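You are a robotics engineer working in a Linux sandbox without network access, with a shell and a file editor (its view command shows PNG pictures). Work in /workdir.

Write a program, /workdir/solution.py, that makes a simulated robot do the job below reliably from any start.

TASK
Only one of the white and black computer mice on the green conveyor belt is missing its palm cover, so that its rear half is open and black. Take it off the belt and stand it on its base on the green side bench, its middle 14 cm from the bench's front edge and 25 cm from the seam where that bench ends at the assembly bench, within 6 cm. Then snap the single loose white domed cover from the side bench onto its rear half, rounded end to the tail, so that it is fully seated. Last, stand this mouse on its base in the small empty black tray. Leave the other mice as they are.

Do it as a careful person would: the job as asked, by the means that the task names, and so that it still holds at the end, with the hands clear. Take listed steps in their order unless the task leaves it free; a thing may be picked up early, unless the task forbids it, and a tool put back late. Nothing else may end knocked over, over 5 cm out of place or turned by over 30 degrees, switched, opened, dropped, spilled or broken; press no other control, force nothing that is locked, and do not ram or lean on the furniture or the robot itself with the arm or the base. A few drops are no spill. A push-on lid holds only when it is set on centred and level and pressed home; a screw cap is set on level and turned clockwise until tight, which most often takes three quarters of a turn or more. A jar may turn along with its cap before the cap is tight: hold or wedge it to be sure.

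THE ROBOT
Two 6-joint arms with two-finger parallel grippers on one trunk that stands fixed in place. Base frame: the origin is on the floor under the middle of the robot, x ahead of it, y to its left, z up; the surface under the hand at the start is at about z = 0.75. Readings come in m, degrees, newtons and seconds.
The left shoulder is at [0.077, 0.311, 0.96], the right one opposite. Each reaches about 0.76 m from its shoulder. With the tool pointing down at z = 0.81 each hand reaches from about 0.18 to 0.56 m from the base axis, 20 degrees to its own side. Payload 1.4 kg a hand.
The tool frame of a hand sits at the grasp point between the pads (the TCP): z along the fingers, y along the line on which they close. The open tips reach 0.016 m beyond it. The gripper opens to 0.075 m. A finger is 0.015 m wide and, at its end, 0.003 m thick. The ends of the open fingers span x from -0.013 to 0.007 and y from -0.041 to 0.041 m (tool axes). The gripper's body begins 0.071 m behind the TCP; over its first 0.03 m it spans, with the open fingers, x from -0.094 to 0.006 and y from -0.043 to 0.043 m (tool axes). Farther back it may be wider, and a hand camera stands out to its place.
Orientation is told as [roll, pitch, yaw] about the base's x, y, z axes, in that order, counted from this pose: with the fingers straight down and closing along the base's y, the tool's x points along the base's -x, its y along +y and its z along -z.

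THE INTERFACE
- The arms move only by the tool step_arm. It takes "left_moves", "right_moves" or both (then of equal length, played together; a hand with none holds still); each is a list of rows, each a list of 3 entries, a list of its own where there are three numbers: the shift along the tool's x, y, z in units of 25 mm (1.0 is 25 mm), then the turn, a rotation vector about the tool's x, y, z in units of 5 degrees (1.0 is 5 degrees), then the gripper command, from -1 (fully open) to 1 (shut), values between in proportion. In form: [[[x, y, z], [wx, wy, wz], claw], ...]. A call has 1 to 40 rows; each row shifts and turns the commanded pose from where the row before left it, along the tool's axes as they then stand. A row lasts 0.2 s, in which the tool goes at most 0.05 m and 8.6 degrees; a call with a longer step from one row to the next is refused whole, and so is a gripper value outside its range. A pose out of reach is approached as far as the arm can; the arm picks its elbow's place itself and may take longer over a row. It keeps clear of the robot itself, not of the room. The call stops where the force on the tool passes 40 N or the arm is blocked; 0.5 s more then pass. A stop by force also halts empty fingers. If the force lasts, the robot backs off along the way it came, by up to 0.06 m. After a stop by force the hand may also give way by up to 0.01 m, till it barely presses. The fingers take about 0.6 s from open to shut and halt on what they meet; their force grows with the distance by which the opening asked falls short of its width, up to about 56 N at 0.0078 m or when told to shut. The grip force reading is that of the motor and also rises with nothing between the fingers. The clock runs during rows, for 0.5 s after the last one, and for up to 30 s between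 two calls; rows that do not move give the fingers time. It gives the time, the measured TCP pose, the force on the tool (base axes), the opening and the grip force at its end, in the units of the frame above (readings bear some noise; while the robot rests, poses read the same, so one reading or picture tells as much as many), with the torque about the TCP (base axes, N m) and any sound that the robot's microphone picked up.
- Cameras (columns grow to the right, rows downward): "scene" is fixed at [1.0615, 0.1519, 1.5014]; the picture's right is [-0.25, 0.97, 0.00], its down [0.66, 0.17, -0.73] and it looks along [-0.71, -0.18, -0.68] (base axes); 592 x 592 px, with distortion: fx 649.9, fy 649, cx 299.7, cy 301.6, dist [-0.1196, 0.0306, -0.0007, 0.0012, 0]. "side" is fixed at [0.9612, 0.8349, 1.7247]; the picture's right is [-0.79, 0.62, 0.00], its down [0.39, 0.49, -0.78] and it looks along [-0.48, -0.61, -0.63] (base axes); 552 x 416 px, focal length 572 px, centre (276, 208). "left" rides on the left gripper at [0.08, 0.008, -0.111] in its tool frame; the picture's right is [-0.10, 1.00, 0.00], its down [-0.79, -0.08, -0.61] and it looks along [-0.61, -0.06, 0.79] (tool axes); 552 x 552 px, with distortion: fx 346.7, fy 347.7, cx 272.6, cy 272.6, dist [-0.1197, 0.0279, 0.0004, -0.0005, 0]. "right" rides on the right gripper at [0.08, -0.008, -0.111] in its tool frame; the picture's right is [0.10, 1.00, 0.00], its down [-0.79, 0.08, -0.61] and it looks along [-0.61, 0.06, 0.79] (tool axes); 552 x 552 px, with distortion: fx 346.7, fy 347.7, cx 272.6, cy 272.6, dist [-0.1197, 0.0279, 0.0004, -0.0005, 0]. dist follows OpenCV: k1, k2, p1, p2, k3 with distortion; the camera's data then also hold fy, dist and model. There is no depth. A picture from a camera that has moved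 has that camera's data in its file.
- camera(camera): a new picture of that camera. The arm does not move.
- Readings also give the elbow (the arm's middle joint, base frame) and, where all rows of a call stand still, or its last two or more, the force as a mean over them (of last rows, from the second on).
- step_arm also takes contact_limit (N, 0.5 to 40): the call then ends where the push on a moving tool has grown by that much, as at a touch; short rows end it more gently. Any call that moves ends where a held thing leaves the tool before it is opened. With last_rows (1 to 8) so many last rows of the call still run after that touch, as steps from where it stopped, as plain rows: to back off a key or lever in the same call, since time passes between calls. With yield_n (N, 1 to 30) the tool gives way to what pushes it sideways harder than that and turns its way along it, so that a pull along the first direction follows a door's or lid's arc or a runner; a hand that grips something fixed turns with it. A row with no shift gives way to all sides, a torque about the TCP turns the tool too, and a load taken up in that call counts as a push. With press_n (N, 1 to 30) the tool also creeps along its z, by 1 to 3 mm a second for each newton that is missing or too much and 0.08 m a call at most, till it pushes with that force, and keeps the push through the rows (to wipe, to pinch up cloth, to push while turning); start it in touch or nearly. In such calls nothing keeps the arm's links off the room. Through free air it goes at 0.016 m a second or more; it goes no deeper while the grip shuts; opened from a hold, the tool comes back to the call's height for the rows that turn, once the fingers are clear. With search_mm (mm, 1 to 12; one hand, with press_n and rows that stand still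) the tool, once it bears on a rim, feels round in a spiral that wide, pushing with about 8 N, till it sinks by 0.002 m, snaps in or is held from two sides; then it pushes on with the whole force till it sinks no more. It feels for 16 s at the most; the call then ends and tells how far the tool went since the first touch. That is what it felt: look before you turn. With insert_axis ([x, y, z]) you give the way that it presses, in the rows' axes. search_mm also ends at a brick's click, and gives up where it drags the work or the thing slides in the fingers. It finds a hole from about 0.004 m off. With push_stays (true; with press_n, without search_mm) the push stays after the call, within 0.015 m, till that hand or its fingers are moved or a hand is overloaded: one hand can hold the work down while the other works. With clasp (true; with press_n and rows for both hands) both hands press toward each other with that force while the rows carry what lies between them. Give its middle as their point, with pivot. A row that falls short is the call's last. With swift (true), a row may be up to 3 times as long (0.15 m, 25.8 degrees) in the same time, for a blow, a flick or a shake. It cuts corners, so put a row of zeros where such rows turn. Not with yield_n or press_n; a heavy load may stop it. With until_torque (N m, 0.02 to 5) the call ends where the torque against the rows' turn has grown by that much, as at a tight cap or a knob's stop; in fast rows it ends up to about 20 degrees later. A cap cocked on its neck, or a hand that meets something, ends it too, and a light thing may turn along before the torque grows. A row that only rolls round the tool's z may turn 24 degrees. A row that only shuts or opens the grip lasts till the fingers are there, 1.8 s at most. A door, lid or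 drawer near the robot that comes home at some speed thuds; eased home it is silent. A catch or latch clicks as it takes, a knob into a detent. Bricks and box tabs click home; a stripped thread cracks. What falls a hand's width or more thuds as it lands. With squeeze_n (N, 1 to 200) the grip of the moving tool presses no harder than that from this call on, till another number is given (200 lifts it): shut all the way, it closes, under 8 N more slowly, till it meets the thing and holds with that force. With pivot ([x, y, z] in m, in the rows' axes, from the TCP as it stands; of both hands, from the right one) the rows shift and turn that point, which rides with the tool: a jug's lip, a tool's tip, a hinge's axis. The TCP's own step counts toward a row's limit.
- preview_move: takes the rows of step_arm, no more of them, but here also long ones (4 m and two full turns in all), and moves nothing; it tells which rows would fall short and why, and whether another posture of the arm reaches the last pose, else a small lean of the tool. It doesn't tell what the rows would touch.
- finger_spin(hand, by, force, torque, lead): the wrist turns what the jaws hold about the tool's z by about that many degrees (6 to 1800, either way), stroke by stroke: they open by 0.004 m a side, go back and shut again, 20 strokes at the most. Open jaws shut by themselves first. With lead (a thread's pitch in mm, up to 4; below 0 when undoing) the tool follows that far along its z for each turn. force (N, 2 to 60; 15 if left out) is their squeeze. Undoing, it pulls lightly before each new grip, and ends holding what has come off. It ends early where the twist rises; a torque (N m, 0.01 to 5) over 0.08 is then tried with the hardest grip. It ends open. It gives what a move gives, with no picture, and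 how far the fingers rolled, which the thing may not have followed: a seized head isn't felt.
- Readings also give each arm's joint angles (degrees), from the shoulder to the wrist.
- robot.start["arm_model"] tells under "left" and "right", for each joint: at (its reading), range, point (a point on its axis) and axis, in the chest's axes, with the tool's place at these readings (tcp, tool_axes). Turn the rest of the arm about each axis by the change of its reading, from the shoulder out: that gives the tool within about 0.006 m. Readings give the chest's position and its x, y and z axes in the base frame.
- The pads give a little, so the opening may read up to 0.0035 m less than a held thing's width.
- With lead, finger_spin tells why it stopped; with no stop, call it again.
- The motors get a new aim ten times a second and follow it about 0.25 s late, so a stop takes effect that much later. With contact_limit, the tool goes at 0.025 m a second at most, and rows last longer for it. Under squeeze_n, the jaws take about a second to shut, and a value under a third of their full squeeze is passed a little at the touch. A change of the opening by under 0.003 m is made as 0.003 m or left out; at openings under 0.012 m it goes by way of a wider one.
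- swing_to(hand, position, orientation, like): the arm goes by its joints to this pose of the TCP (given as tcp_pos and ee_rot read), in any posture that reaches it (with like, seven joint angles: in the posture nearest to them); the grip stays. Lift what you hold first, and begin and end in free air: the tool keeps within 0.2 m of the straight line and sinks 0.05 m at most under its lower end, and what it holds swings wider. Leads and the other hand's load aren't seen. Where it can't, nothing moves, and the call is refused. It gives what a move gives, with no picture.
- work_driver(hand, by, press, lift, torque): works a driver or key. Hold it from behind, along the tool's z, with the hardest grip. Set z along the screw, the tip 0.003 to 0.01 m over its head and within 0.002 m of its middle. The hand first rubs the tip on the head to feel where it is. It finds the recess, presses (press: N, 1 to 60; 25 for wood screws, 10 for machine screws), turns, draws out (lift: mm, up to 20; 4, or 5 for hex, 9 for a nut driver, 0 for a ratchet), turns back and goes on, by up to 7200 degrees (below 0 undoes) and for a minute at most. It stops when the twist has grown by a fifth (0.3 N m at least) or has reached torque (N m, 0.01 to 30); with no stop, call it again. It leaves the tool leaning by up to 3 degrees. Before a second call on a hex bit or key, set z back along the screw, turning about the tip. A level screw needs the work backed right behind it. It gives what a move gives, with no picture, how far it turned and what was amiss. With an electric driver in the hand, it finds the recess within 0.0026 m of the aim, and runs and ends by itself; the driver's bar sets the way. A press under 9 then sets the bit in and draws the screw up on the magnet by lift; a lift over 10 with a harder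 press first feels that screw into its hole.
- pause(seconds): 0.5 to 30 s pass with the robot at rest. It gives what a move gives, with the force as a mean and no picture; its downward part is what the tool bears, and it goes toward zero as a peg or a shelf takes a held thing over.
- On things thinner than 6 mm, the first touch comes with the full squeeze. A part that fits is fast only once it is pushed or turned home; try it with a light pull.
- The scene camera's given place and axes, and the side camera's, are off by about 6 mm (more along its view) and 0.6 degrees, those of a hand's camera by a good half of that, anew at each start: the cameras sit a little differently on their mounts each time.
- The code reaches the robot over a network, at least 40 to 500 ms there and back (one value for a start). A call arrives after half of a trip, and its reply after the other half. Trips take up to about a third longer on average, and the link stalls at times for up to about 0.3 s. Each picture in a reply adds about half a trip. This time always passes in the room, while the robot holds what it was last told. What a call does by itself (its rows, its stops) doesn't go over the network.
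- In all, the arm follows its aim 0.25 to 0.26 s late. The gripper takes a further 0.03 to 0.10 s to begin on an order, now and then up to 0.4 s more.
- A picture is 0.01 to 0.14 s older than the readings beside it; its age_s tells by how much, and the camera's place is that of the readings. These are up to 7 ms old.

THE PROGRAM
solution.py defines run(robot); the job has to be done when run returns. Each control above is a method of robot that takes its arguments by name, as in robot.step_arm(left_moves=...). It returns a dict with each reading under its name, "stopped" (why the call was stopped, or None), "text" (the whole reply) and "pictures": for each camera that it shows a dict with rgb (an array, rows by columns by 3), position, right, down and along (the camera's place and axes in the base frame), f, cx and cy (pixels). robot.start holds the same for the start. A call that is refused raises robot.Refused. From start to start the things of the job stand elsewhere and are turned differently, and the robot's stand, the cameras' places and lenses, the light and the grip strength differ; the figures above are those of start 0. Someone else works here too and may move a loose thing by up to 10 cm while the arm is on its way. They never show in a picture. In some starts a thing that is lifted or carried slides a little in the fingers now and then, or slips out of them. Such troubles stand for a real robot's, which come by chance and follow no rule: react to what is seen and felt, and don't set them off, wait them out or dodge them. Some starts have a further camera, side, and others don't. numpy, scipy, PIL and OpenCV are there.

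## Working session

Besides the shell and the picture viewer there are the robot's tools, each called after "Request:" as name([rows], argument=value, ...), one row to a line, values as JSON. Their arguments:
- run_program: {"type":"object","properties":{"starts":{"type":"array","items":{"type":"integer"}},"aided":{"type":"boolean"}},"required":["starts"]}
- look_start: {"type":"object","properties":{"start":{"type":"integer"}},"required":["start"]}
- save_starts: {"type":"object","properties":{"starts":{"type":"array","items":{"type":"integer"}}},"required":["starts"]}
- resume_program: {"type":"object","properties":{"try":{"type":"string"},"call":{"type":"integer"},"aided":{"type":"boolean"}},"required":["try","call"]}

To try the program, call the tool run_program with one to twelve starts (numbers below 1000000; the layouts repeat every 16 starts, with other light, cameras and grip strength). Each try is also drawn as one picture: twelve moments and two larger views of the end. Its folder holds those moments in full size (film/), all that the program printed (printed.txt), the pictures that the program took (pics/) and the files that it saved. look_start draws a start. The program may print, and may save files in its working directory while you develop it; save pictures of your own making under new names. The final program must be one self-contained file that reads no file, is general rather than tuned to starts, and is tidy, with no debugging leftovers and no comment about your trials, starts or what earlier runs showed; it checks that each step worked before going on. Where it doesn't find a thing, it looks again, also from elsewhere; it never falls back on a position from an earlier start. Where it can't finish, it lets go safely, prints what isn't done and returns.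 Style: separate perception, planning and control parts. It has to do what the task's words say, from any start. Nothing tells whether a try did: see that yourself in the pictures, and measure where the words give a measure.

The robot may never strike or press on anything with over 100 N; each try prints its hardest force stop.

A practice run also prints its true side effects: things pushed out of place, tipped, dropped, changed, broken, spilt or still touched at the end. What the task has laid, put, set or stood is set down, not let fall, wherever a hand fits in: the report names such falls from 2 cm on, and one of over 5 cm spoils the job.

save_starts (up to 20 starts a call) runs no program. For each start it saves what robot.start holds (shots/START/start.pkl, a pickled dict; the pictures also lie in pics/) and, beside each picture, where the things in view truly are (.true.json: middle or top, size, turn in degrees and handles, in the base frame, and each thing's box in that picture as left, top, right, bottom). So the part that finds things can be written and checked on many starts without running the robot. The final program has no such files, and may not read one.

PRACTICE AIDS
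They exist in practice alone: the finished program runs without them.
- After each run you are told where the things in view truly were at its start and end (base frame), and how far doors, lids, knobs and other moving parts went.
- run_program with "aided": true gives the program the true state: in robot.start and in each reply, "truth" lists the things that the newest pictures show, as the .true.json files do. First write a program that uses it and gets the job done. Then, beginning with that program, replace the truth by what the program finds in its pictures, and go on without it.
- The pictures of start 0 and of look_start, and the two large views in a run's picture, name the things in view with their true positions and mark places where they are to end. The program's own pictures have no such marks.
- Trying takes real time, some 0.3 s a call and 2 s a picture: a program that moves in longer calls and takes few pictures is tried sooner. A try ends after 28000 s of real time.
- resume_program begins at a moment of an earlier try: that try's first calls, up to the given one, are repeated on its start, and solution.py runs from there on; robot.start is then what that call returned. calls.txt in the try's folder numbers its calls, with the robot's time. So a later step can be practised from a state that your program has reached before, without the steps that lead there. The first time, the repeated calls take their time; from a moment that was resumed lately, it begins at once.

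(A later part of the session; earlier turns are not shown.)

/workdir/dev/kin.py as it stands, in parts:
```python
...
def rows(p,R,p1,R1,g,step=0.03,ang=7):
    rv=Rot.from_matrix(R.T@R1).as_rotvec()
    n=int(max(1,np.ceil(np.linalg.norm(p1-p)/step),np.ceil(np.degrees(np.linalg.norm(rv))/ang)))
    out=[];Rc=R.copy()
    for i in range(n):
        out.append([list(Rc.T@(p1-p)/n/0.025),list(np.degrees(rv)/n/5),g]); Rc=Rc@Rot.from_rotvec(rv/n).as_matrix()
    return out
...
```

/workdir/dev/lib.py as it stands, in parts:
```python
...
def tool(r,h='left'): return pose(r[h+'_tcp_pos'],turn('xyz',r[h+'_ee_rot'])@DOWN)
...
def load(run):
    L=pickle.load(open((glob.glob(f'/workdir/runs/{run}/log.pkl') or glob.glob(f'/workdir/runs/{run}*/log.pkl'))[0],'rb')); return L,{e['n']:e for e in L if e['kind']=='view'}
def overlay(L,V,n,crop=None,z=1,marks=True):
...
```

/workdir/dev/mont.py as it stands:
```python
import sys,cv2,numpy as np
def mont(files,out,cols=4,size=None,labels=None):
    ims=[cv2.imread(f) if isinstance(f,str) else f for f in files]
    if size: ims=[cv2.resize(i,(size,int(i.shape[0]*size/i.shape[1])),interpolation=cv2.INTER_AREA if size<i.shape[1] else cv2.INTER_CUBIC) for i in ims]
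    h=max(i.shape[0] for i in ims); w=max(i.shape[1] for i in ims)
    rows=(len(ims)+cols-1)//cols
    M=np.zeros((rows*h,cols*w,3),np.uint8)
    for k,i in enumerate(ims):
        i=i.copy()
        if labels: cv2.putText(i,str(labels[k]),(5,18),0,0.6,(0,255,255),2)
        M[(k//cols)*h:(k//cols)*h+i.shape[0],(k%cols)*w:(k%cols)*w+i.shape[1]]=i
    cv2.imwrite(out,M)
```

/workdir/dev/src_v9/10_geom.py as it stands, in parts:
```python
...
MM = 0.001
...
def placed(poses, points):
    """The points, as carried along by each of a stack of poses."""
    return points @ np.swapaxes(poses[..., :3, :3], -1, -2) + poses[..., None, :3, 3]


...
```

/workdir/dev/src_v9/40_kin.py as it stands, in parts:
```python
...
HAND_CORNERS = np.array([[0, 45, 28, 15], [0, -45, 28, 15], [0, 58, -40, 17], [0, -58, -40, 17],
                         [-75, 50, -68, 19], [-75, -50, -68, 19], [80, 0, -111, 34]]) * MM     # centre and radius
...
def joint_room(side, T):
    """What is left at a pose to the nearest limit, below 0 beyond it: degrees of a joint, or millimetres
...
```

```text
truly, at the start (base frame, m): loose-covered mouse middle [0.714, 0.155, 0.772], turned -119.0 degrees; side bench top [0.34, 0.08, 0.75], turned -90.0 degrees; black tray top [0.38, -0.287, 0.754], turned -72.0 degrees; white palm cover middle [0.34, -0.07, 0.762], turned -90.0 degrees; black parts tray middle [0.38, -0.287, 0.76], turned -72.0 degrees; frosted light guide middle [0.515, -0.215, 0.757], turned -81.0 degrees; frosted light guide middle [0.53, -0.238, 0.759], turned 0.0 degrees; frosted light guide middle [0.543, -0.225, 0.752], turned -157.0 degrees; frosted light guide middle [0.545, -0.239, 0.758], turned -134.0 degrees; frosted light guide middle [0.548, -0.251, 0.76], turned -110.0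 degrees; frosted light guide middle [0.555, -0.264, 0.77], turned -180.0 degrees; frosted light guide middle [0.556, -0.268, 0.761], turned -111.0 degrees; frosted light guide middle [0.57, -0.252, 0.767], turned 52.0 degrees; left mouse button middle [0.574, 0.282, 0.78], turned to -0.0 degrees (shut 0.0, open 1.0); frosted light guide middle [0.562, -0.274, 0.754], turned -131.0 degrees; scroll wheel middle [0.566, 0.3, 0.777], turned to -0.0 degrees (shut 0.0, open 360.0)
truly, at the end (base frame, m): loose-covered mouse middle [0.376, -0.289, 0.773], turned 107.0 degrees; side bench top [0.34, 0.08, 0.75], turned -90.0 degrees; black tray top [0.38, -0.287, 0.754], turned -72.0 degrees; bag of light guides middle [0.355, 0.5, 0.798], turned -90.0 degrees; white palm cover middle [0.339, -0.301, 0.778], turned 107.0 degrees; frosted light guide middle [0.366, -0.292, 0.782], turned 107.0 degrees; yellow speed button middle [0.385, -0.286, 0.788], slid to -0.0 (shut 0.0, open 0.001); right mouse button middle [0.407, -0.299, 0.781], turned to -0.0 degrees (shut 0.0, open 1.0); black parts tray middle [0.38, -0.287, 0.76], turned -72.0 degrees; scroll wheel middle [0.409, -0.279, 0.778], turned to 0.0 degrees (shut 0.0, open 360.0); left mouse button middle [0.396, -0.264, 0.781], turned to -0.0 degrees (shut 0.0, open 1.0); yellow thumb button middle [0.379, -0.256, 0.776], slid to -0.0 (shut 0.0, open 0.001); right mouse button middle [0.574, 0.318, 0.78], turned to -0.0 degrees (shut 0.0, open 1.0); scroll wheel middle [0.566, 0.3, 0.777], turned to -0.0 degrees (shut 0.0, open 360.0); frosted light guide middle [0.53, -0.238, 0.759], turned 0.0 degrees; frosted light guide middle [0.556, -0.268, 0.761], turned -111.0 degrees
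truly, parts that move: left mouse button turns from 0 (shut) to 1 (open) degrees: -0 at the start, -0 to -0 on the way, -0 at the end; scroll wheel turns from 0 (shut) to 360 (open) degrees: -0 at the start, -0 to -0 on the way, 0 at the end; right mouse button turns from 0 (shut) to 1 (open) degrees: -0 at the start, -0 to -0 on the way, -0 at the end; yellow speed button slides from 0 (shut) to 1 (open) mm: -0 at the start, -0 to -0 on the way, -0 at the end; yellow thumb button slides from 0 (shut) to 1 (open) mm: -0 at the start, -0 to -0 on the way, -0 at the end; left mouse button turns from 0 (shut) to 1 (open) degrees: -0 at the start, -0 to -0 on the way, -0 at the end; scroll wheel turns from 0 (shut) to 360 (open) degrees: -0 at the start, -0 to -0 on the way, -0 at the end; right mouse button turns from 0 (shut) to 1 (open) degrees: -0 at the start, -0 to -0 on the way, -0 at the end
Done.
end 170 t=319

start 440517: the program ran to its end; ended at 264 s after 162 calls; force stops 0; side effects: none; picture: runs/056_start440517/film.png
truly, at the start (base frame, m): loose-covered mouse middle [0.636, 0.129, 0.772], turned -155.0 degrees; side bench top [0.34, 0.08, 0.75], turned -90.0 degrees; black tray top [0.35, -0.358, 0.754], turned -168.0 degrees; bag of light guides middle [0.355, 0.5, 0.798], turned -90.0 degrees; white palm cover middle [0.34, -0.07, 0.762], turned -90.0 degrees; black parts tray middle [0.35, -0.358, 0.76], turned -168.0 degrees; frosted light guide middle [0.515, -0.215, 0.757], turned -81.0 degrees; frosted light guide middle [0.53, -0.238, 0.759], turned 0.0 degrees; frosted light guide middle [0.543, -0.225, 0.752], turned -157.0 degrees; frosted light guide middle [0.545, -0.239, 0.758], turned -134.0 degrees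; frosted light guide middle [0.548, -0.251, 0.76], turned -110.0 degrees; frosted light guide middle [0.555, -0.264, 0.77], turned -180.0 degrees; frosted light guide middle [0.556, -0.268, 0.761], turned -111.0 degrees; frosted light guide middle [0.57, -0.252, 0.767], turned 52.0 degrees; frosted light guide middle [0.562, -0.274, 0.754], turned -131.0 degrees; frosted light guide middle [0.57, -0.275, 0.762], turned -8.0 degrees
truly, at the end (base frame, m): loose-covered mouse middle [0.353, -0.357, 0.773], turned 12.0 degrees; side bench top [0.34, 0.08, 0.75], turned -90.0 degrees; black tray top [0.35, -0.358, 0.754], turned -168.0 degrees; bag of light guides middle [0.355, 0.5, 0.798], turned -90.0 degrees; right mouse button middle [0.341, -0.386, 0.781], turned to -0.0 degrees (shut 0.0, open 1.0); yellow speed button middle [0.355, -0.366, 0.788], slid to -0.0 (shut 0.0, open 0.001); scroll wheel middle [0.361, -0.39, 0.778], turned to 0.0 degrees (shut 0.0, open 360.0); left mouse button middle [0.377, -0.379, 0.781], turned to -0.0 degrees (shut 0.0, open 1.0); frosted light guide middle [0.351, -0.346, 0.782], turned 12.0 degrees; yellow thumb button middle [0.386, -0.362, 0.776], slid to -0.0 (shut 0.0, open 0.001); white palm cover middle [0.345, -0.319, 0.778], turned 12.0 degrees; black parts tray middle [0.35, -0.358, 0.76], turned -168.0 degrees; right mouse button middle [0.574, 0.318, 0.78], turned to -0.0 degrees (shut 0.0, open 1.0); scroll wheel middle [0.566, 0.3, 0.777], turned to -0.0 degrees (shut 0.0, open 360.0); frosted light guide middle [0.53, -0.238, 0.759], turned 0.0 degrees; frosted light guide middle [0.556, -0.268, 0.761], turned -111.0 degrees
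truly, parts that move: left mouse button turns from 0 (shut) to 1 (open) degrees: -0 at the start, -0 to -0 on the way, -0 at the end; scroll wheel turns from 0 (shut) to 360 (open) degrees: -0 at the start, -0 to -0 on the way, -0 at the end; right mouse button turns from 0 (shut) to 1 (open) degrees: -0 at the start, -0 to -0 on the way, -0 at the end; scroll wheel turns from 0 (shut) to 360 (open) degrees: -0 at the start, -0 to -0 on the way, -0 at the end; right mouse button turns from 0 (shut) to 1 (open) degrees: -0 at the start, -0 to -0 on the way, -0 at the end; left mouse button turns from 0 (shut) to 1 (open) degrees: -0 at the start, -0 to -0 on the way, -0 at the end; left mouse button turns from 0 (shut) to 1 (open) degrees: -0 at the start, -0 to -0 on the way, -0 at the end; yellow speed button slides from 0 (shut) to 1 (open) mm: -0 at the start, -0 to -0 on the way, -0 at the end
Done.
end 162 t=263

start 454929: the program ran to its end; ended at 322 s after 162 calls; force stops 0; side effects: none; picture: runs/056_start454929/film.png
truly, at the start (base frame, m): loose-covered mouse middle [0.527, 0.21, 0.772], turned -153.0 degrees; side bench top [0.29, 0.13, 0.75], turned -90.0 degrees; black tray top [0.233, -0.307, 0.754], turned 3.0 degrees; bag of light guides middle [0.305, 0.55, 0.798], turned -90.0 degrees; white palm cover middle [0.29, -0.02, 0.762], turned -90.0 degrees; left mouse button middle [0.504, 0.689, 0.78], turned to -0.0 degrees (shut 0.0, open 1.0); yellow thumb button middle [0.514, 0.673, 0.775], slid to -0.0 (shut 0.0, open 0.001); frosted light guide middle [0.465, -0.165, 0.757], turned -81.0 degrees; black parts tray middle [0.233, -0.307, 0.76], turned 3.0 degrees; scroll wheel middle [0.5, 0.709, 0.777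], turned to -0.0 degrees (shut 0.0, open 360.0); frosted light guide middle [0.48, -0.188, 0.759], turned 0.0 degrees; yellow speed button middle [0.524, 0.703, 0.787], slid to -0.0 (shut 0.0, open 0.001); frosted light guide middle [0.495, -0.189, 0.758], turned -134.0 degrees; frosted light guide middle [0.493, -0.175, 0.752], turned -157.0 degrees; frosted light guide middle [0.498, -0.201, 0.76], turned -110.0 degrees; frosted light guide middle [0.505, -0.214, 0.77], turned -180.0 degrees
truly, at the end (base frame, m): loose-covered mouse middle [0.264, 0.122, 0.769], turned -136.0 degrees; side bench top [0.29, 0.13, 0.75], turned -90.0 degrees; black tray top [0.233, -0.307, 0.754], turned 3.0 degrees; black parts tray middle [0.233, -0.307, 0.76], turned 3.0 degrees; bag of light guides middle [0.305, 0.55, 0.798], turned -90.0 degrees; right mouse button middle [0.524, 0.368, 0.78], turned to -0.0 degrees (shut 0.0, open 1.0); scroll wheel middle [0.516, 0.35, 0.777], turned to -0.0 degrees (shut 0.0, open 360.0); left mouse button middle [0.524, 0.332, 0.78], turned to -0.0 degrees (shut 0.0, open 1.0); yellow speed button middle [0.541, 0.35, 0.787], slid to -0.0 (shut 0.0, open 0.001); frosted light guide middle [0.465, -0.165, 0.757], turned -81.0 degrees; frosted light guide middle [0.48, -0.188, 0.759], turned 0.0 degrees; left mouse button middle [0.504, 0.689, 0.78], turned to -0.0 degrees (shut 0.0, open 1.0); yellow thumb button middle [0.514, 0.673, 0.775], slid to -0.0 (shut 0.0, open 0.001); frosted light guide middle [0.498, -0.201, 0.76], turned -110.0 degrees; frosted light guide middle [0.505, -0.214, 0.77], turned -180.0 degrees; frosted light guide middle [0.506, -0.218, 0.761], turned -111.0 degrees
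truly, parts that move: left mouse button turns from 0 (shut) to 1 (open) degrees: -0 at the start, -0 to -0 on the way, -0 at the end; yellow thumb button slides from 0 (shut) to 1 (open) mm: -0 at the start, -0 to -0 on the way, -0 at the end; scroll wheel turns from 0 (shut) to 360 (open) degrees: -0 at the start, -0 to -0 on the way, -0 at the end; yellow speed button slides from 0 (shut) to 1 (open) mm: -0 at the start, -0 to -0 on the way, -0 at the end; right mouse button turns from 0 (shut) to 1 (open) degrees: -0 at the start, -0 to -0 on the way, -0 at the end; scroll wheel turns from 0 (shut) to 360 (open) degrees: -0 at the start, -0 to -0 on the way, -0 at the end; left mouse button turns from 0 (shut) to 1 (open) degrees: -0 at the start, -0 to -0 on the way, -0 at the end; left mouse button turns from 0 (shut) to 1 (open) degrees: -0 at the start, -0 to -0 on the way, -0 at the end
Looking again, because the right arm did not get through (out of reach)
Looking again, because the right arm did not get through (out of reach)
Looking again, because the right arm did not get through (out of reach)
Looking again, because the right arm did not get through (out of reach)
Looking again, because the right arm did not get through (out of reach)
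Looking again, because the right arm did

start 799919: the program ran to its end; ended at 270 s after 164 calls; force stops 0; side effects: none; picture: runs/056_start799919/film.png
truly, at the start (base frame, m): loose-covered mouse middle [0.645, 0.188, 0.772], turned -130.0 degrees; side bench top [0.34, 0.13, 0.75], turned -90.0 degrees; black tray top [0.352, -0.268, 0.754], turned 120.0 degrees; white palm cover middle [0.34, -0.02, 0.762], turned -90.0 degrees; black parts tray middle [0.352, -0.268, 0.76], turned 120.0 degrees; bag of light guides middle [0.355, 0.551, 0.798], turned -90.0 degrees; frosted light guide middle [0.515, -0.165, 0.757], turned -81.0 degrees; frosted light guide middle [0.53, -0.188, 0.759], turned 0.0 degrees; frosted light guide middle [0.543, -0.175, 0.752], turned -157.0 degrees; frosted light guide middle [0.545, -0.189, 0.758], turned -134.0 degrees; frosted light guide middle [0.548, -0.201, 0.76], turned -110.0 degrees; frosted light guide middle [0.555, -0.214, 0.77], turned -179.0 degrees; frosted light guide middle [0.556, -0.218, 0.761], turned -111.0 degrees; left mouse button middle [0.558, 0.026, 0.78], turned to -0.0 degrees (shut 0.0, open 1.0); yellow thumb button middle [0.568, 0.01, 0.775], slid to -0.0 (shut 0.0, open 0.001); frosted light guide middle [0.57, -0.202, 0.767], turned 52.0 degrees
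truly, at the end (base frame, m): loose-covered mouse middle [0.355, -0.268, 0.773], turned 128.0 degrees; side bench top [0.34, 0.13, 0.75], turned -90.0 degrees; black tray top [0.352, -0.268, 0.754], turned 120.0 degrees; bag of light guides middle [0.355, 0.551, 0.798], turned -90.0 degrees; white palm cover middle [0.325, -0.291, 0.778], turned 128.0 degrees; frosted light guide middle [0.347, -0.274, 0.782], turned 128.0 degrees; yellow speed button middle [0.363, -0.262, 0.788], slid to -0.0 (shut 0.0, open 0.001); right mouse button middle [0.387, -0.266, 0.781], turned to -0.0 degrees (shut 0.0, open 1.0); black parts tray middle [0.352, -0.268, 0.76], turned 120.0 degrees; yellow thumb button middle [0.346, -0.236, 0.776], slid to -0.0 (shut 0.0, open 0.001); left mouse button middle [0.365, -0.237, 0.781], turned to -0.0 degrees (shut 0.0, open 1.0); scroll wheel middle [0.382, -0.246, 0.778], turned to -0.0 degrees (shut 0.0, open 360.0); right mouse button middle [0.574, 0.368, 0.78], turned to -0.0 degrees (shut 0.0, open 1.0); scroll wheel middle [0.566, 0.35, 0.777], turned to -0.0 degrees (shut 0.0, open 360.0); left mouse button middle [0.574, 0.332, 0.78], turned to -0.0 degrees (shut 0.0, open 1.0); yellow speed button middle [0.591, 0.35, 0.787], slid to -0.0 (shut 0.0, open 0.001)
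truly, parts that move: left mouse button turns from 0 (shut) to 1 (open) degrees: -0 at the start, -0 to -0 on the way, -0 at the end; yellow thumb button slides from 0 (shut) to 1 (open) mm: -0 at the start, -0 to -0 on the way, -0 at the end; right mouse button turns from 0 (shut) to 1 (open) degrees: -0 at the start, -0 to -0 on the way, -0 at the end; scroll wheel turns from 0 (shut) to 360 (open) degrees: -0 at the start, -0 to -0 on the way, -0 at the end; left mouse button turns from 0 (shut) to 1 (open) degrees: -0 at the start, -0 to -0 on the way, -0 at the end; yellow speed button slides from 0 (shut) to 1 (open) mm: -0 at the start, -0 to -0 on the way, -0 at the end; left mouse button turns from 0 (shut) to 1 (open) degrees: -0 at the start, -0 to -0 on the way, -0 at the end; scroll wheel turns from 0 (shut) to 360 (open) degrees: -0 at the start, -0 to -0 on the way, -0 at the end
Done.
end 164 t=269

start 720001: the program ran to its end; ended at 316 s after 161 calls; force stops 0; side effects: none; picture: runs/056_start720001/film.png
truly, at the start (base frame, m): loose-covered mouse middle [0.527, 0.21, 0.772], turned -153.0 degrees; side bench top [0.29, 0.13, 0.75], turned -90.0 degrees; black tray top [0.233, -0.307, 0.754], turned 3.0 degrees; bag of light guides middle [0.305, 0.55, 0.798], turned -90.0 degrees; white palm cover middle [0.29, -0.02, 0.762], turned -90.0 degrees; frosted light guide middle [0.465, -0.165, 0.757], turned -81.0 degrees; frosted light guide middle [0.48, -0.188, 0.759], turned 0.0 degrees; left mouse button middle [0.504, 0.689, 0.78], turned to -0.0 degrees (shut 0.0, open 1.0); frosted light guide middle [0.493, -0.175, 0.752], turned -157.0 degrees; frosted light guide middle [0.495, -0.189, 0.758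], turned -134.0 degrees; frosted light guide middle [0.498, -0.201, 0.76], turned -110.0 degrees; scroll wheel middle [0.5, 0.709, 0.777], turned to -0.0 degrees (shut 0.0, open 360.0); left mouse button middle [0.508, 0.026, 0.78], turned to -0.0 degrees (shut 0.0, open 1.0); frosted light guide middle [0.505, -0.214, 0.77], turned -180.0 degrees; yellow thumb button middle [0.518, 0.01, 0.775], slid to -0.0 (shut 0.0, open 0.001); frosted light guide middle [0.506, -0.218, 0.761], turned -111.0 degrees
truly, at the end (base frame, m): loose-covered mouse middle [0.236, -0.308, 0.773], turned -155.0 degrees; side bench top [0.29, 0.13, 0.75], turned -90.0 degrees; black tray top [0.233, -0.307, 0.754], turned 3.0 degrees; bag of light guides middle [0.305, 0.55, 0.798], turned -90.0 degrees; white palm cover middle [0.253, -0.343, 0.778], turned -155.0 degrees; frosted light guide middle [0.241, -0.318, 0.782], turned -155.0 degrees; yellow speed button middle [0.232, -0.299, 0.788], slid to -0.0 (shut 0.0, open 0.001); yellow thumb button middle [0.203, -0.31, 0.776], slid to -0.0 (shut 0.0, open 0.001); left mouse button middle [0.208, -0.292, 0.781], turned to -0.0 degrees (shut 0.0, open 1.0); black parts tray middle [0.233, -0.307, 0.76], turned 3.0 degrees; right mouse button middle [0.241, -0.276, 0.781], turned to -0.0 degrees (shut 0.0, open 1.0); scroll wheel middle [0.221, -0.277, 0.778], turned to -0.0 degrees (shut 0.0, open 360.0); right mouse button middle [0.524, 0.368, 0.78], turned to -0.0 degrees (shut 0.0, open 1.0); scroll wheel middle [0.516, 0.35, 0.777], turned to -0.0 degrees (shut 0.0, open 360.0); left mouse button middle [0.524, 0.332, 0.78], turned to -0.0 degrees (shut 0.0, open 1.0); yellow speed button middle [0.541, 0.35, 0.787], slid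 to -0.0 (shut 0.0, open 0.001)
truly, parts that move: left mouse button turns from 0 (shut) to 1 (open) degrees: -0 at the start, -0 to -0 on the way, -0 at the end; scroll wheel turns from 0 (shut) to 360 (open) degrees: -0 at the start, -0 to -0 on the way, -0 at the end; left mouse button turns from 0 (shut) to 1 (open) degrees: -0 at the start, -0 to -0 on the way, -0 at the end; yellow thumb button slides from 0 (shut) to 1 (open) mm: -0 at the start, -0 to -0 on the way, -0 at the end; left mouse button turns from 0 (shut) to 1 (open) degrees: -0 at the start, -0 to -0 on the way, -0 at the end; right mouse button turns from 0 (shut) to 1 (open) degrees: -0 at the start, -0 to -0 on the way, -0 at the end; scroll wheel turns from 0 (shut) to 360 (open) degrees: -0 at the start, -0 to -0 on the way, -0 at the end; left mouse button turns from 0 (shut) to 1 (open) degrees: -0 at the start, -0 to -0 on the way, -0 at the end
Done.
end 161 t=316

start 804924: the program ran to its end; ended at 279 s after 155 calls; force stops 0; side effects: none; picture: runs/056_start804924/film.png
truly, at the start (base frame, m): loose-covered mouse middle [0.614, 0.251, 0.772], turned -90.0 degrees; side bench top [0.29, 0.18, 0.75], turned -90.0 degrees; black tray top [0.321, -0.15, 0.754], turned 156.0 degrees; bag of light guides middle [0.305, 0.6, 0.798], turned -90.0 degrees; white palm cover middle [0.29, 0.03, 0.762], turned -90.0 degrees; black parts tray middle [0.321, -0.15, 0.76], turned 156.0 degrees; frosted light guide middle [0.465, -0.115, 0.757], turned -81.0 degrees; frosted light guide middle [0.48, -0.138, 0.759], turned 0.0 degrees; right mouse button middle [0.524, 0.418, 0.78], turned to -0.0 degrees (shut 0.0, open 1.0); left mouse button middle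 [0.504, 0.739, 0.78], turned to -0.0 degrees (shut 0.0, open 1.0); left mouse button middle [0.508, 0.076, 0.78], turned to -0.0 degrees (shut 0.0, open 1.0); scroll wheel middle [0.516, 0.4, 0.777], turned to -0.0 degrees (shut 0.0, open 360.0); frosted light guide middle [0.493, -0.125, 0.752], turned -157.0 degrees; frosted light guide middle [0.495, -0.139, 0.758], turned -134.0 degrees; yellow thumb button middle [0.518, 0.06, 0.775], slid to -0.0 (shut 0.0, open 0.001); scroll wheel middle [0.505, 0.096, 0.777], turned to -0.0 degrees (shut 0.0, open 360.0)
truly, at the end (base frame, m): loose-covered mouse middle [0.319, -0.154, 0.773], turned -24.0 degrees; side bench top [0.29, 0.18, 0.75], turned -90.0 degrees; black tray top [0.321, -0.15, 0.754], turned 156.0 degrees; bag of light guides middle [0.305, 0.6, 0.798], turned -90.0 degrees; scroll wheel middle [0.516, 0.4, 0.777], turned to -0.0 degrees (shut 0.0, open 360.0); right mouse button middle [0.524, 0.418, 0.78], turned to -0.0 degrees (shut 0.0, open 1.0); left mouse button middle [0.524, 0.382, 0.78], turned to -0.0 degrees (shut 0.0, open 1.0); yellow speed button middle [0.541, 0.4, 0.787], slid to -0.0 (shut 0.0, open 0.001); yellow thumb button middle [0.538, 0.369, 0.775], slid to -0.0 (shut 0.0, open 0.001); finished mouse middle [0.551, 0.4, 0.772], turned -90.0 degrees; scroll wheel middle [0.305, -0.185, 0.778], turned to -0.0 degrees (shut 0.0, open 360.0); left mouse button middle [0.325, -0.186, 0.781], turned to -0.0 degrees (shut 0.0, open 1.0); frosted light guide middle [0.561, 0.4, 0.781], turned -90.0 degrees; right mouse button middle [0.291, -0.171, 0.781], turned to -0.0 degrees (shut 0.0, open 1.0); yellow thumb button middle [0.342, -0.178, 0.776], slid to -0.0 (shut 0.0,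 open 0.001); yellow speed button middle [0.315, -0.163, 0.788], slid to -0.0 (shut 0.0, open 0.001)
truly, parts that move: right mouse button turns from 0 (shut) to 1 (open) degrees: -0 at the start, -0 to -0 on the way, -0 at the end; left mouse button turns from 0 (shut) to 1 (open) degrees: -0 at the start, -0 to -0 on the way, -0 at the end; left mouse button turns from 0 (shut) to 1 (open) degrees: -0 at the start, -0 to -0 on the way, -0 at the end; scroll wheel turns from 0 (shut) to 360 (open) degrees: -0 at the start, -0 to -0 on the way, -0 at the end; yellow thumb button slides from 0 (shut) to 1 (open) mm: -0 at the start, -0 to -0 on the way, -0 at the end; scroll wheel turns from 0 (shut) to 360 (open) degrees: -0 at the start, -0 to -0 on the way, -0 at the end; scroll wheel turns from 0 (shut) to 360 (open) degrees: -0 at the start, -0 to -0 on the way, -0 at the end; left mouse button turns from 0 (shut) to 1 (open) degrees: -0 at the start, -0 to -0 on the way, -0 at the end
Done.
end 155 t=279

start 571204: the program ran to its end; ended at 269 s after 166 calls; force stops 0; side effects: none; picture: runs/056_start571204/film.png
truly, at the start (base frame, m): loose-covered mouse middle [0.577, 0.2, 0.772], turned -74.0 degrees; side bench top [0.34, 0.13, 0.75], turned -90.0 degrees; black tray top [0.292, -0.299, 0.754], turned 143.0 degrees; bag of light guides middle [0.355, 0.55, 0.798], turned -90.0 degrees; white palm cover middle [0.34, -0.02, 0.762], turned -90.0 degrees; black parts tray middle [0.292, -0.299, 0.76], turned 143.0 degrees; frosted light guide middle [0.515, -0.165, 0.757], turned -81.0 degrees; frosted light guide middle [0.53, -0.188, 0.759], turned 0.0 degrees; frosted light guide middle [0.543, -0.175, 0.752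], turned -157.0 degrees; frosted light guide middle [0.545, -0.189, 0.758], turned -134.0 degrees; left mouse button middle [0.558, 0.026, 0.78], turned to -0.0 degrees (shut 0.0, open 1.0); frosted light guide middle [0.548, -0.201, 0.76], turned -110.0 degrees; frosted light guide middle [0.555, -0.214, 0.77], turned -180.0 degrees; scroll wheel middle [0.555, 0.046, 0.777], turned to -0.0 degrees (shut 0.0, open 360.0); yellow thumb button middle [0.568, 0.01, 0.775], slid to -0.0 (shut 0.0, open 0.001); right mouse button middle [0.574, 0.368, 0.78], turned to -0.0 degrees (shut 0.0, open 1.0)
truly, at the end (base frame, m): loose-covered mouse middle [0.293, -0.301, 0.773], turned -7.0 degrees; side bench top [0.34, 0.13, 0.75], turned -90.0 degrees; black tray top [0.292, -0.299, 0.754], turned 143.0 degrees; bag of light guides middle [0.355, 0.55, 0.798], turned -90.0 degrees; scroll wheel middle [0.289, -0.336, 0.778], turned to 0.0 degrees (shut 0.0, open 360.0); left mouse button middle [0.308, -0.33, 0.781], turned to -0.0 degrees (shut 0.0, open 1.0); right mouse button middle [0.272, -0.325, 0.781], turned to -0.0 degrees (shut 0.0, open 1.0); yellow speed button middle [0.292, -0.311, 0.788], slid to -0.0 (shut 0.0, open 0.001); yellow thumb button middle [0.322, -0.318, 0.776], slid to -0.0 (shut 0.0, open 0.001); frosted light guide middle [0.294, -0.291, 0.782], turned -7.0 degrees; black parts tray middle [0.292, -0.299, 0.76], turned 143.0 degrees; white palm cover middle [0.298, -0.263, 0.778], turned -7.0 degrees; right mouse button middle [0.574, 0.368, 0.78], turned to -0.0 degrees (shut 0.0, open 1.0); scroll wheel middle [0.566, 0.35, 0.777], turned to -0.0 degrees (shut 0.0, open 360.0); left mouse button middle [0.574, 0.332, 0.78], turned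 to -0.0 degrees (shut 0.0, open 1.0); left mouse button middle [0.554, 0.689, 0.78], turned to -0.0 degrees (shut 0.0, open 1.0)
truly, parts that move: left mouse button turns from 0 (shut) to 1 (open) degrees: -0 at the start, -0 to -0 on the way, -0 at the end; scroll wheel turns from 0 (shut) to 360 (open) degrees: -0 at the start, -0 to -0 on the way, 0 at the end; yellow thumb button slides from 0 (shut) to 1 (open) mm: -0 at the start, -0 to -0 on the way, -0 at the end; right mouse button turns from 0 (shut) to 1 (open) degrees: -0 at the start, -0 to -0 on the way, -0 at the end; left mouse button turns from 0 (shut) to 1 (open) degrees: -0 at the start, -0 to -0 on the way, -0 at the end; yellow speed button slides from 0 (shut) to 1 (open) mm: -0 at the start, -0 to -0 on the way, -0 at the end; left mouse button turns from 0 (shut) to 1 (open) degrees: -0 at the start, -0 to -0 on the way, -0 at the end; scroll wheel turns from 0 (shut) to 360 (open) degrees: -0 at the start, -0 to -0 on the way, -0 at the end
Done.
end 166 t=269

start 926088: the program ran to its end; ended at 265 s after 162 calls; force stops 0; side effects: none; picture: runs/056_start926088/film.png
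truly, at the start (base frame, m): loose-covered mouse middle [0.695, 0.179, 0.772], turned -116.0 degrees; side bench top [0.34, 0.08, 0.75], turned -90.0 degrees; black tray top [0.366, -0.364, 0.754], turned -168.0 degrees; bag of light guides middle [0.355, 0.5, 0.798], turned -90.0 degrees; white palm cover middle [0.34, -0.07, 0.762], turned -90.0 degrees; left mouse button middle [0.554, 0.639, 0.78], turned to -0.0 degrees (shut 0.0, open 1.0); black parts tray middle [0.366, -0.364, 0.76], turned -168.0 degrees; frosted light guide middle [0.515, -0.215, 0.757], turned -81.0 degrees; right mouse button middle [0.562, 0.674, 0.78], turned to -0.0 degrees (shut 0.0, open 1.0); finished mouse middle [0.584, 0.65, 0.772], turned -104.0 degrees; frosted light guide middle [0.53, -0.238, 0.759], turned 0.0 degrees; right mouse button middle [0.574, 0.318, 0.78], turned to -0.0 degrees (shut 0.0, open 1.0); frosted light guide middle [0.543, -0.225, 0.752], turned -157.0 degrees; frosted light guide middle [0.545, -0.239, 0.758], turned -134.0 degrees; scroll wheel middle [0.566, 0.3, 0.777], turned to -0.0 degrees (shut 0.0, open 360.0); frosted light guide middle [0.548, -0.251, 0.76], turned -110.0 degrees
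truly, at the end (base frame, m): loose-covered mouse middle [0.364, -0.366, 0.773], turned 177.0 degrees; side bench top [0.34, 0.08, 0.75], turned -90.0 degrees; black tray top [0.366, -0.364, 0.754], turned -168.0 degrees; bag of light guides middle [0.355, 0.5, 0.798], turned -90.0 degrees; white palm cover middle [0.362, -0.404, 0.778], turned 177.0 degrees; frosted light guide middle [0.363, -0.376, 0.782], turned 177.0 degrees; yellow speed button middle [0.364, -0.356, 0.788], slid to -0.0 (shut 0.0, open 0.001); yellow thumb button middle [0.334, -0.351, 0.776], slid to -0.0 (shut 0.0, open 0.001); left mouse button middle [0.347, -0.338, 0.781], turned to -0.0 degrees (shut 0.0, open 1.0); scroll wheel middle [0.366, -0.331, 0.778], turned to 0.0 degrees (shut 0.0, open 360.0); right mouse button middle [0.383, -0.34, 0.781], turned to -0.0 degrees (shut 0.0, open 1.0); black parts tray middle [0.366, -0.364, 0.76], turned -168.0 degrees; frosted light guide middle [0.53, -0.238, 0.759], turned 0.0 degrees; frosted light guide middle [0.555, -0.264, 0.77], turned -180.0 degrees; frosted light guide middle [0.556, -0.268, 0.761], turned -111.0 degrees; right mouse button middle [0.574, 0.318, 0.78], turned to -0.0 degrees (shut 0.0, open 1.0)
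truly, parts that move: left mouse button turns from 0 (shut) to 1 (open) degrees: -0 at the start, -0 to -0 on the way, -0 at the end; right mouse button turns from 0 (shut) to 1 (open) degrees: -0 at the start, -0 to -0 on the way, -0 at the end; right mouse button turns from 0 (shut) to 1 (open) degrees: -0 at the start, -0 to -0 on the way, -0 at the end; scroll wheel turns from 0 (shut) to 360 (open) degrees: -0 at the start, -0 to -0 on the way, 0 at the end; left mouse button turns from 0 (shut) to 1 (open) degrees: -0 at the start, -0 to -0 on the way, -0 at the end; left mouse button turns from 0 (shut) to 1 (open) degrees: -0 at the start, -0 to -0 on the way, -0 at the end; yellow thumb button slides from 0 (shut) to 1 (open) mm: -0 at the start, -0 to -0 on the way, -0 at the end; left mouse button turns from 0 (shut) to 1 (open) degrees: -0 at the start, -0 to -0 on the way, -0 at the end
Done.
end 162 t=265

start 230012: the program ran to its end; ended at 242 s after 158 calls; force stops 0; side effects: none; picture: runs/056_start230012/film.png
truly, at the start (base frame, m): loose-covered mouse middle [0.614, 0.251, 0.772], turned -90.0 degrees; side bench top [0.29, 0.18, 0.75], turned -90.0 degrees; black tray top [0.321, -0.15, 0.754], turned 156.0 degrees; black parts tray middle [0.321, -0.15, 0.76], turned 156.0 degrees; white palm cover middle [0.29, 0.03, 0.762], turned -90.0 degrees; frosted light guide middle [0.465, -0.115, 0.757], turned -81.0 degrees; frosted light guide middle [0.48, -0.138, 0.759], turned 0.0 degrees; frosted light guide middle [0.493, -0.125, 0.752], turned -157.0 degrees; frosted light guide middle [0.495, -0.139, 0.758], turned -134.0 degrees; frosted light guide middle [0.498, -0.151, 0.76], turned -110.0 degrees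; frosted light guide middle [0.505, -0.164, 0.77], turned -180.0 degrees; frosted light guide middle [0.506, -0.168, 0.761], turned -111.0 degrees; frosted light guide middle [0.52, -0.152, 0.767], turned 52.0 degrees; frosted light guide middle [0.512, -0.174, 0.754], turned -131.0 degrees; left mouse button middle [0.508, 0.076, 0.78], turned to -0.0 degrees (shut 0.0, open 1.0); frosted light guide middle [0.52, -0.175, 0.762], turned -8.0 degrees
truly, at the end (base frame, m): loose-covered mouse middle [0.319, -0.145, 0.773], turned -47.0 degrees; side bench top [0.29, 0.18, 0.75], turned -90.0 degrees; black tray top [0.321, -0.15, 0.754], turned 156.0 degrees; bag of light guides middle [0.305, 0.6, 0.798], turned -90.0 degrees; scroll wheel middle [0.516, 0.4, 0.777], turned to -0.0 degrees (shut 0.0, open 360.0); right mouse button middle [0.524, 0.418, 0.78], turned to -0.0 degrees (shut 0.0, open 1.0); left mouse button middle [0.524, 0.382, 0.78], turned to -0.0 degrees (shut 0.0, open 1.0); yellow speed button middle [0.541, 0.4, 0.787], slid to -0.0 (shut 0.0, open 0.001); yellow thumb button middle [0.538, 0.369, 0.775], slid to -0.0 (shut 0.0, open 0.001); finished mouse middle [0.551, 0.4, 0.772], turned -90.0 degrees; frosted light guide middle [0.561, 0.4, 0.781], turned -90.0 degrees; left mouse button middle [0.312, -0.177, 0.781], turned to -0.0 degrees (shut 0.0, open 1.0); yellow thumb button middle [0.331, -0.176, 0.776], slid to -0.0 (shut 0.0, open 0.001); scroll wheel middle [0.294, -0.169, 0.778], turned to -0.0 degrees (shut 0.0, open 360.0); yellow speed button middle [0.312, -0.152, 0.788], slid to -0.0 (shut 0.0, open 0.001); right mouse button middle [0.287, -0.15, 0.781], turned to -0.0 degrees (shut 0.0, open 1.0)
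truly, parts that move: left mouse button turns from 0 (shut) to 1 (open) degrees: -0 at the start, -0 to -0 on the way, -0 at the end; scroll wheel turns from 0 (shut) to 360 (open) degrees: -0 at the start, -0 to -0 on the way, -0 at the end; right mouse button turns from 0 (shut) to 1 (open) degrees: -0 at the start, -0 to -0 on the way, -0 at the end; left mouse button turns from 0 (shut) to 1 (open) degrees: -0 at the start, -0 to -0 on the way, -0 at the end; yellow speed button slides from 0 (shut) to 1 (open) mm: -0 at the start, -0 to -0 on the way, -0 at the end; yellow thumb button slides from 0 (shut) to 1 (open) mm: -0 at the start, -0 to -0 on the way, -0 at the end; left mouse button turns from 0 (shut) to 1 (open) degrees: -0 at the start, -0 to -0 on the way, -0 at the end; right mouse button turns from 0 (shut) to 1 (open) degrees: -0 at the start, -0 to -0 on the way, -0 at the end
Done.
end 158 t=241
```

```bash
cd /workdir/dev; grep -v "^      \. " ../runs/056_start454929/out.txt | cut -c1-260 | head -48; tail -3 ../runs/056_start454929/out.txt | cut -c1-250
```

```text
# 0 t=0 survey
    ? 3 mouse 0.52 ['(518 34 750 h-15 l0)', '(532 355 750 h-1 l0)'] 4.5s
    ? 3 tray 0.52 [] 1.9s
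    ? 6 tray 0.26 ['(214 -300 785 h-175 l8)'] 1.6s
    ? 6 open mouse 0.52 ['(508 213 750 h-63 l0)'] 4.0s
    ? 6 cover 0.52 ['(264 -22 750 h0 l0)'] 2.5s
# 6 t=28 stand_on_bench
  plan 6 open mouse (508 213 750 h-63 l0) left y20 h89 t0 -> (263 134 750 h-38 l0) z22  room 27
    ? 10 open mouse 0.045 ['(520 218 750 h-62 l3)'] 0.2s
    ? 10 mouse 0.22 ['(541 354 753 h0 l3)', '(532 41 743 h-14 l3)'] 3.0s
    ? 10 mouse 0.045 ['(541 354 753 h0 l3)'] 0.2s
    ? 10 mouse 0.045 ['(532 41 743 h-14 l3)'] 0.3s
  plan 10 open mouse (520 218 750 h-62 l3) left y20 h89 t8 -> (263 134 750 h-45 l0) z22  room 28
lowered 38 expected 23 went 22 F [0.2, 0.5, 0.7, 2.0, 4.2] dz [5.4 3.2 2.4 1.7 1.5 2.  2.  1.8 1.6 0.2]
# 42 t=104 bring_cover
  plan 42 cover (264 -22 750 h0 l0) left y24 h89 t8 -> (288 107 760 h-45 l11) z50  room 14
    ? 46 cover 0.045 ['(292 -4 748 h0 l2)'] 0.1s
    ? 46 open mouse 0.045 ['(263 138 755 h-45 l3)'] 0.2s
  plan 46 cover (292 -4 748 h0 l2) left y24 h89 t8 -> (290 110 766 h-45 l11) z50  room 13
# 46 t=113 rehearse
    ? 49 open mouse 0.045 ['(259 139 748 h-45 l3)'] 0.1s
    ? 49 cover 0.045 ['(286 1 745 h-1 l6)'] 0.1s
  plan 52 cover (286 1 745 h-1 l6) left y24 h89 t8 -> (287 109 765 h-45 l12) z50  room 12
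# 68 t=153 lay_cover
# 110 t=215 seat_cover
error 112 [-0.1 -0.2  0.7 -0.2  0.1 -0.4] True
# 112 t=217 press
error 126 [-0.  -0.6  0.7 -0.1  0.3 -0.3] True
# 126 t=243 seat_cover
error 128 [ 0.1 -0.5  0.8  0.   0.3 -0.5] True
# 128 t=246 press
   ! 136 step_arm ['heard: snap']
error 142 [ 0.1 -0.  -0.3 -0.2  0.1 -0.4] True
# 142 t=272 stand_in_tray
  plan 142 mouse (264 136 753 h-45 l3) right y20 h89 t0 -> (214 -299 789 h4 l8) z36  room 16
    ? 148 mouse 0.045 ['(266 119 754 h-41 l1)'] 0.2s
  plan 148 mouse (266 119 754 h-41 l1) right y20 h89 t0 -> (214 -299 789 h4 l8) z36  room 20
# 148 t=294 rehearse
    ? 151 tray 0.045 [] 0.1s
    ? 151 tray 0.14 [] 1.0s
    ? 151 tray 0.14 [] 2.6s
   ! 152 step_arm ["right hand out of reach, approached as far as the arm can: row 5 (row 5: the arm would meet the robot's body; short by 0.003 m and 3.0 degrees)"]
   TROUBLE 152 the right arm did not get through (out of reach) ['rehearse', 'inspect', 'spot', 'look_at', 'travel', 'move', 'move', 'follow']
   TROUBLE 152 the right arm did not get through (out of reach) ['stand_in_tray', 'fetch', 'g', 'rehearse', 'inspect', 'spot', 'look_at', 'travel', 'move', 'move', 'follow']
Looking again, because the right arm did not get through (out of reach)
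# 152 t=310 recover
# 152 t=310 survey
   ! 153 step_arm ["right hand out of reach, approached as far as the arm can: row 1 (row 1: the arm would meet the robot's body; short by 0.007 m and 0.0 degrees)"]
   ! 162 step_arm ["right hand out of reach, approached as far as the arm can: row 1 (row 1: the arm would meet the robot's body; short by 0.008 m and 0.0 degrees)"]
Not done: standing the mouse in the tray
end 162 t=321
```

```bash
cd /workdir/dev; export OMP_NUM_THREADS=1 OPENBLAS_NUM_THREADS=1; cat > t70.py <<'E'
from lib import *
L,V=load('056_start454929')
for e in L:
    if e['kind']=='call' and 149<=e['n']<=155:
        r=e['reply']; T=tool(r,'right'); rows=e['kw'].get('right_moves')
        print(e['n'],e['name'],r['right_tcp_pos'],r['right_ee_rot'],r['right_joint angles'],'room %.0f'%joint_room('right',T),len(rows or []), np.round(rows[0][0],2) if rows else '')
        if e['n'] in (152,153):
            print((placed(T,HAND_CORNERS[:,:3])/MM).round())
ims=[overlay(L,V,n) for n in (3,6,151)]
mont(ims,'m1.png',3,460,['3','6','151'])
E
python t70.py
```

```text
149 step_arm [0.1835, -0.2758, 0.8857] [0.2, -0.8, -40.7] [-1.3, -24.0, 0.0, 145.0, 58.2, 90.4, 39.5] room 11 30 [-0.22 -0.23 -0.07]
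150 step_arm [0.1816, -0.273, 0.8835] [-0.3, 0.6, -40.7] [-0.8, -22.6, 0.0, 144.9, 58.3, 89.9, 39.9] room 9 3 [-0.01  0.11 -0.  ]Traceback (most recent call last):
  File "/workdir/dev/t70.py", line 5, in <module>
    r=e['reply']; T=tool(r,'right'); rows=e['kw'].get('right_moves')
                    ~~~~^^^^^^^^^^^
  File "/workdir/dev/lib.py", line 18, in tool
    def tool(r,h='left'): return pose(r[h+'_tcp_pos'],turn('xyz',r[h+'_ee_rot'])@DOWN)
                                      ~^^^^^^^^^^^^^^
KeyError: 'right_tcp_pos'
```

View /workdir/dev/m1.png

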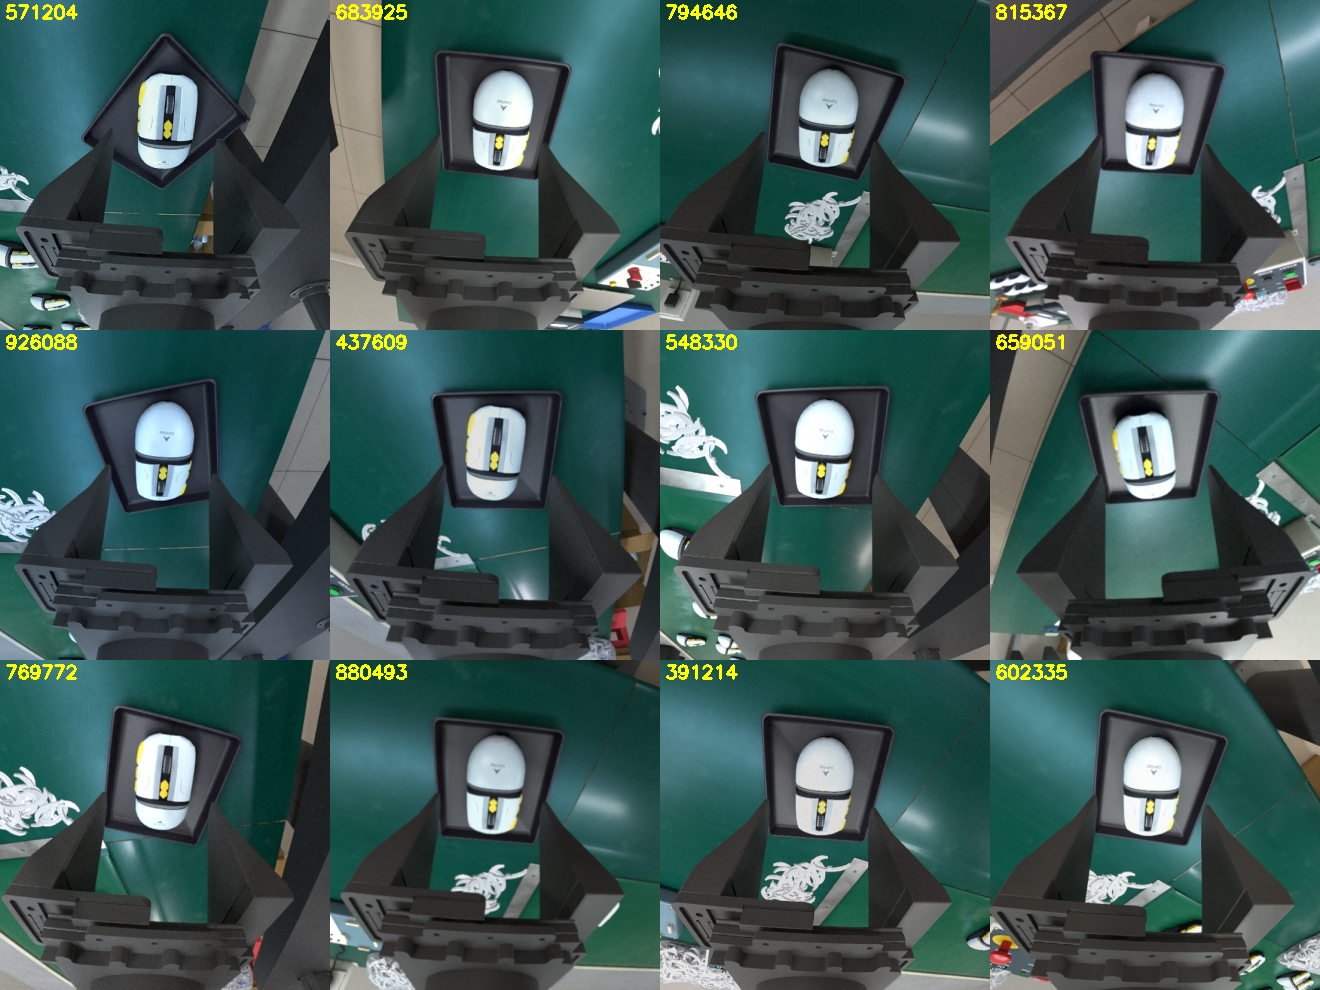

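```bash
cd /workdir/dev; export OMP_NUM_THREADS=1 OPENBLAS_NUM_THREADS=1; sed -i "s/and 149<=e\['n'\]<=155/and 149<=e['n']<=155 and e['name']!='camera'/" t70.py; python t70.py
```

```text
149 step_arm [0.1835, -0.2758, 0.8857] [0.2, -0.8, -40.7] [-1.3, -24.0, 0.0, 145.0, 58.2, 90.4, 39.5] room 11 30 [-0.22 -0.23 -0.07]
150 step_arm [0.1816, -0.273, 0.8835] [-0.3, 0.6, -40.7] [-0.8, -22.6, 0.0, 144.9, 58.3, 89.9, 39.9] room 9 3 [-0.01  0.11 -0.  ]
152 step_arm [0.1816, -0.2862, 0.8892] [-0.5, 1.1, -25.4] [-1.9, -20.7, 0.0, 142.6, 59.3, 90.0, 23.5] room -8 27 [-0.07 -0.13  0.01]
[[ 200. -246.  861.]
 [ 162. -327.  862.]
 [ 207. -234.  929.]
 [ 158. -339.  930.]
 [ 272. -273.  955.]
 [ 229. -364.  956.]
 [ 112. -252. 1002.]]
153 step_arm [0.1816, -0.2874, 0.8888] [-0.5, 1.2, -25.5] [-2.3, -20.6, 0.0, 142.6, 59.3, 90.0, 23.2] room -9 16 [-0.26 -0.17 -0.06]
[[ 200. -247.  860.]
 [ 162. -328.  861.]
 [ 207. -235.  928.]
 [ 158. -340.  929.]
 [ 272. -275.  955.]
 [ 229. -365.  956.]
 [ 112. -253. 1001.]]
154 step_arm [0.1816, -0.2874, 0.8889] [-0.5, 1.2, -25.5] [-2.3, -20.6, 0.0, 142.5, 59.3, 90.0, 23.2] room -9 16 [-0.26 -0.17 -0.06]
155 step_arm [0.1817, -0.2874, 0.8889] [-0.5, 1.2, -25.5] [-2.3, -20.5, 0.0, 142.5, 59.3, 90.0, 23.2] room -9 16 [-0.26 -0.17 -0.06]
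```

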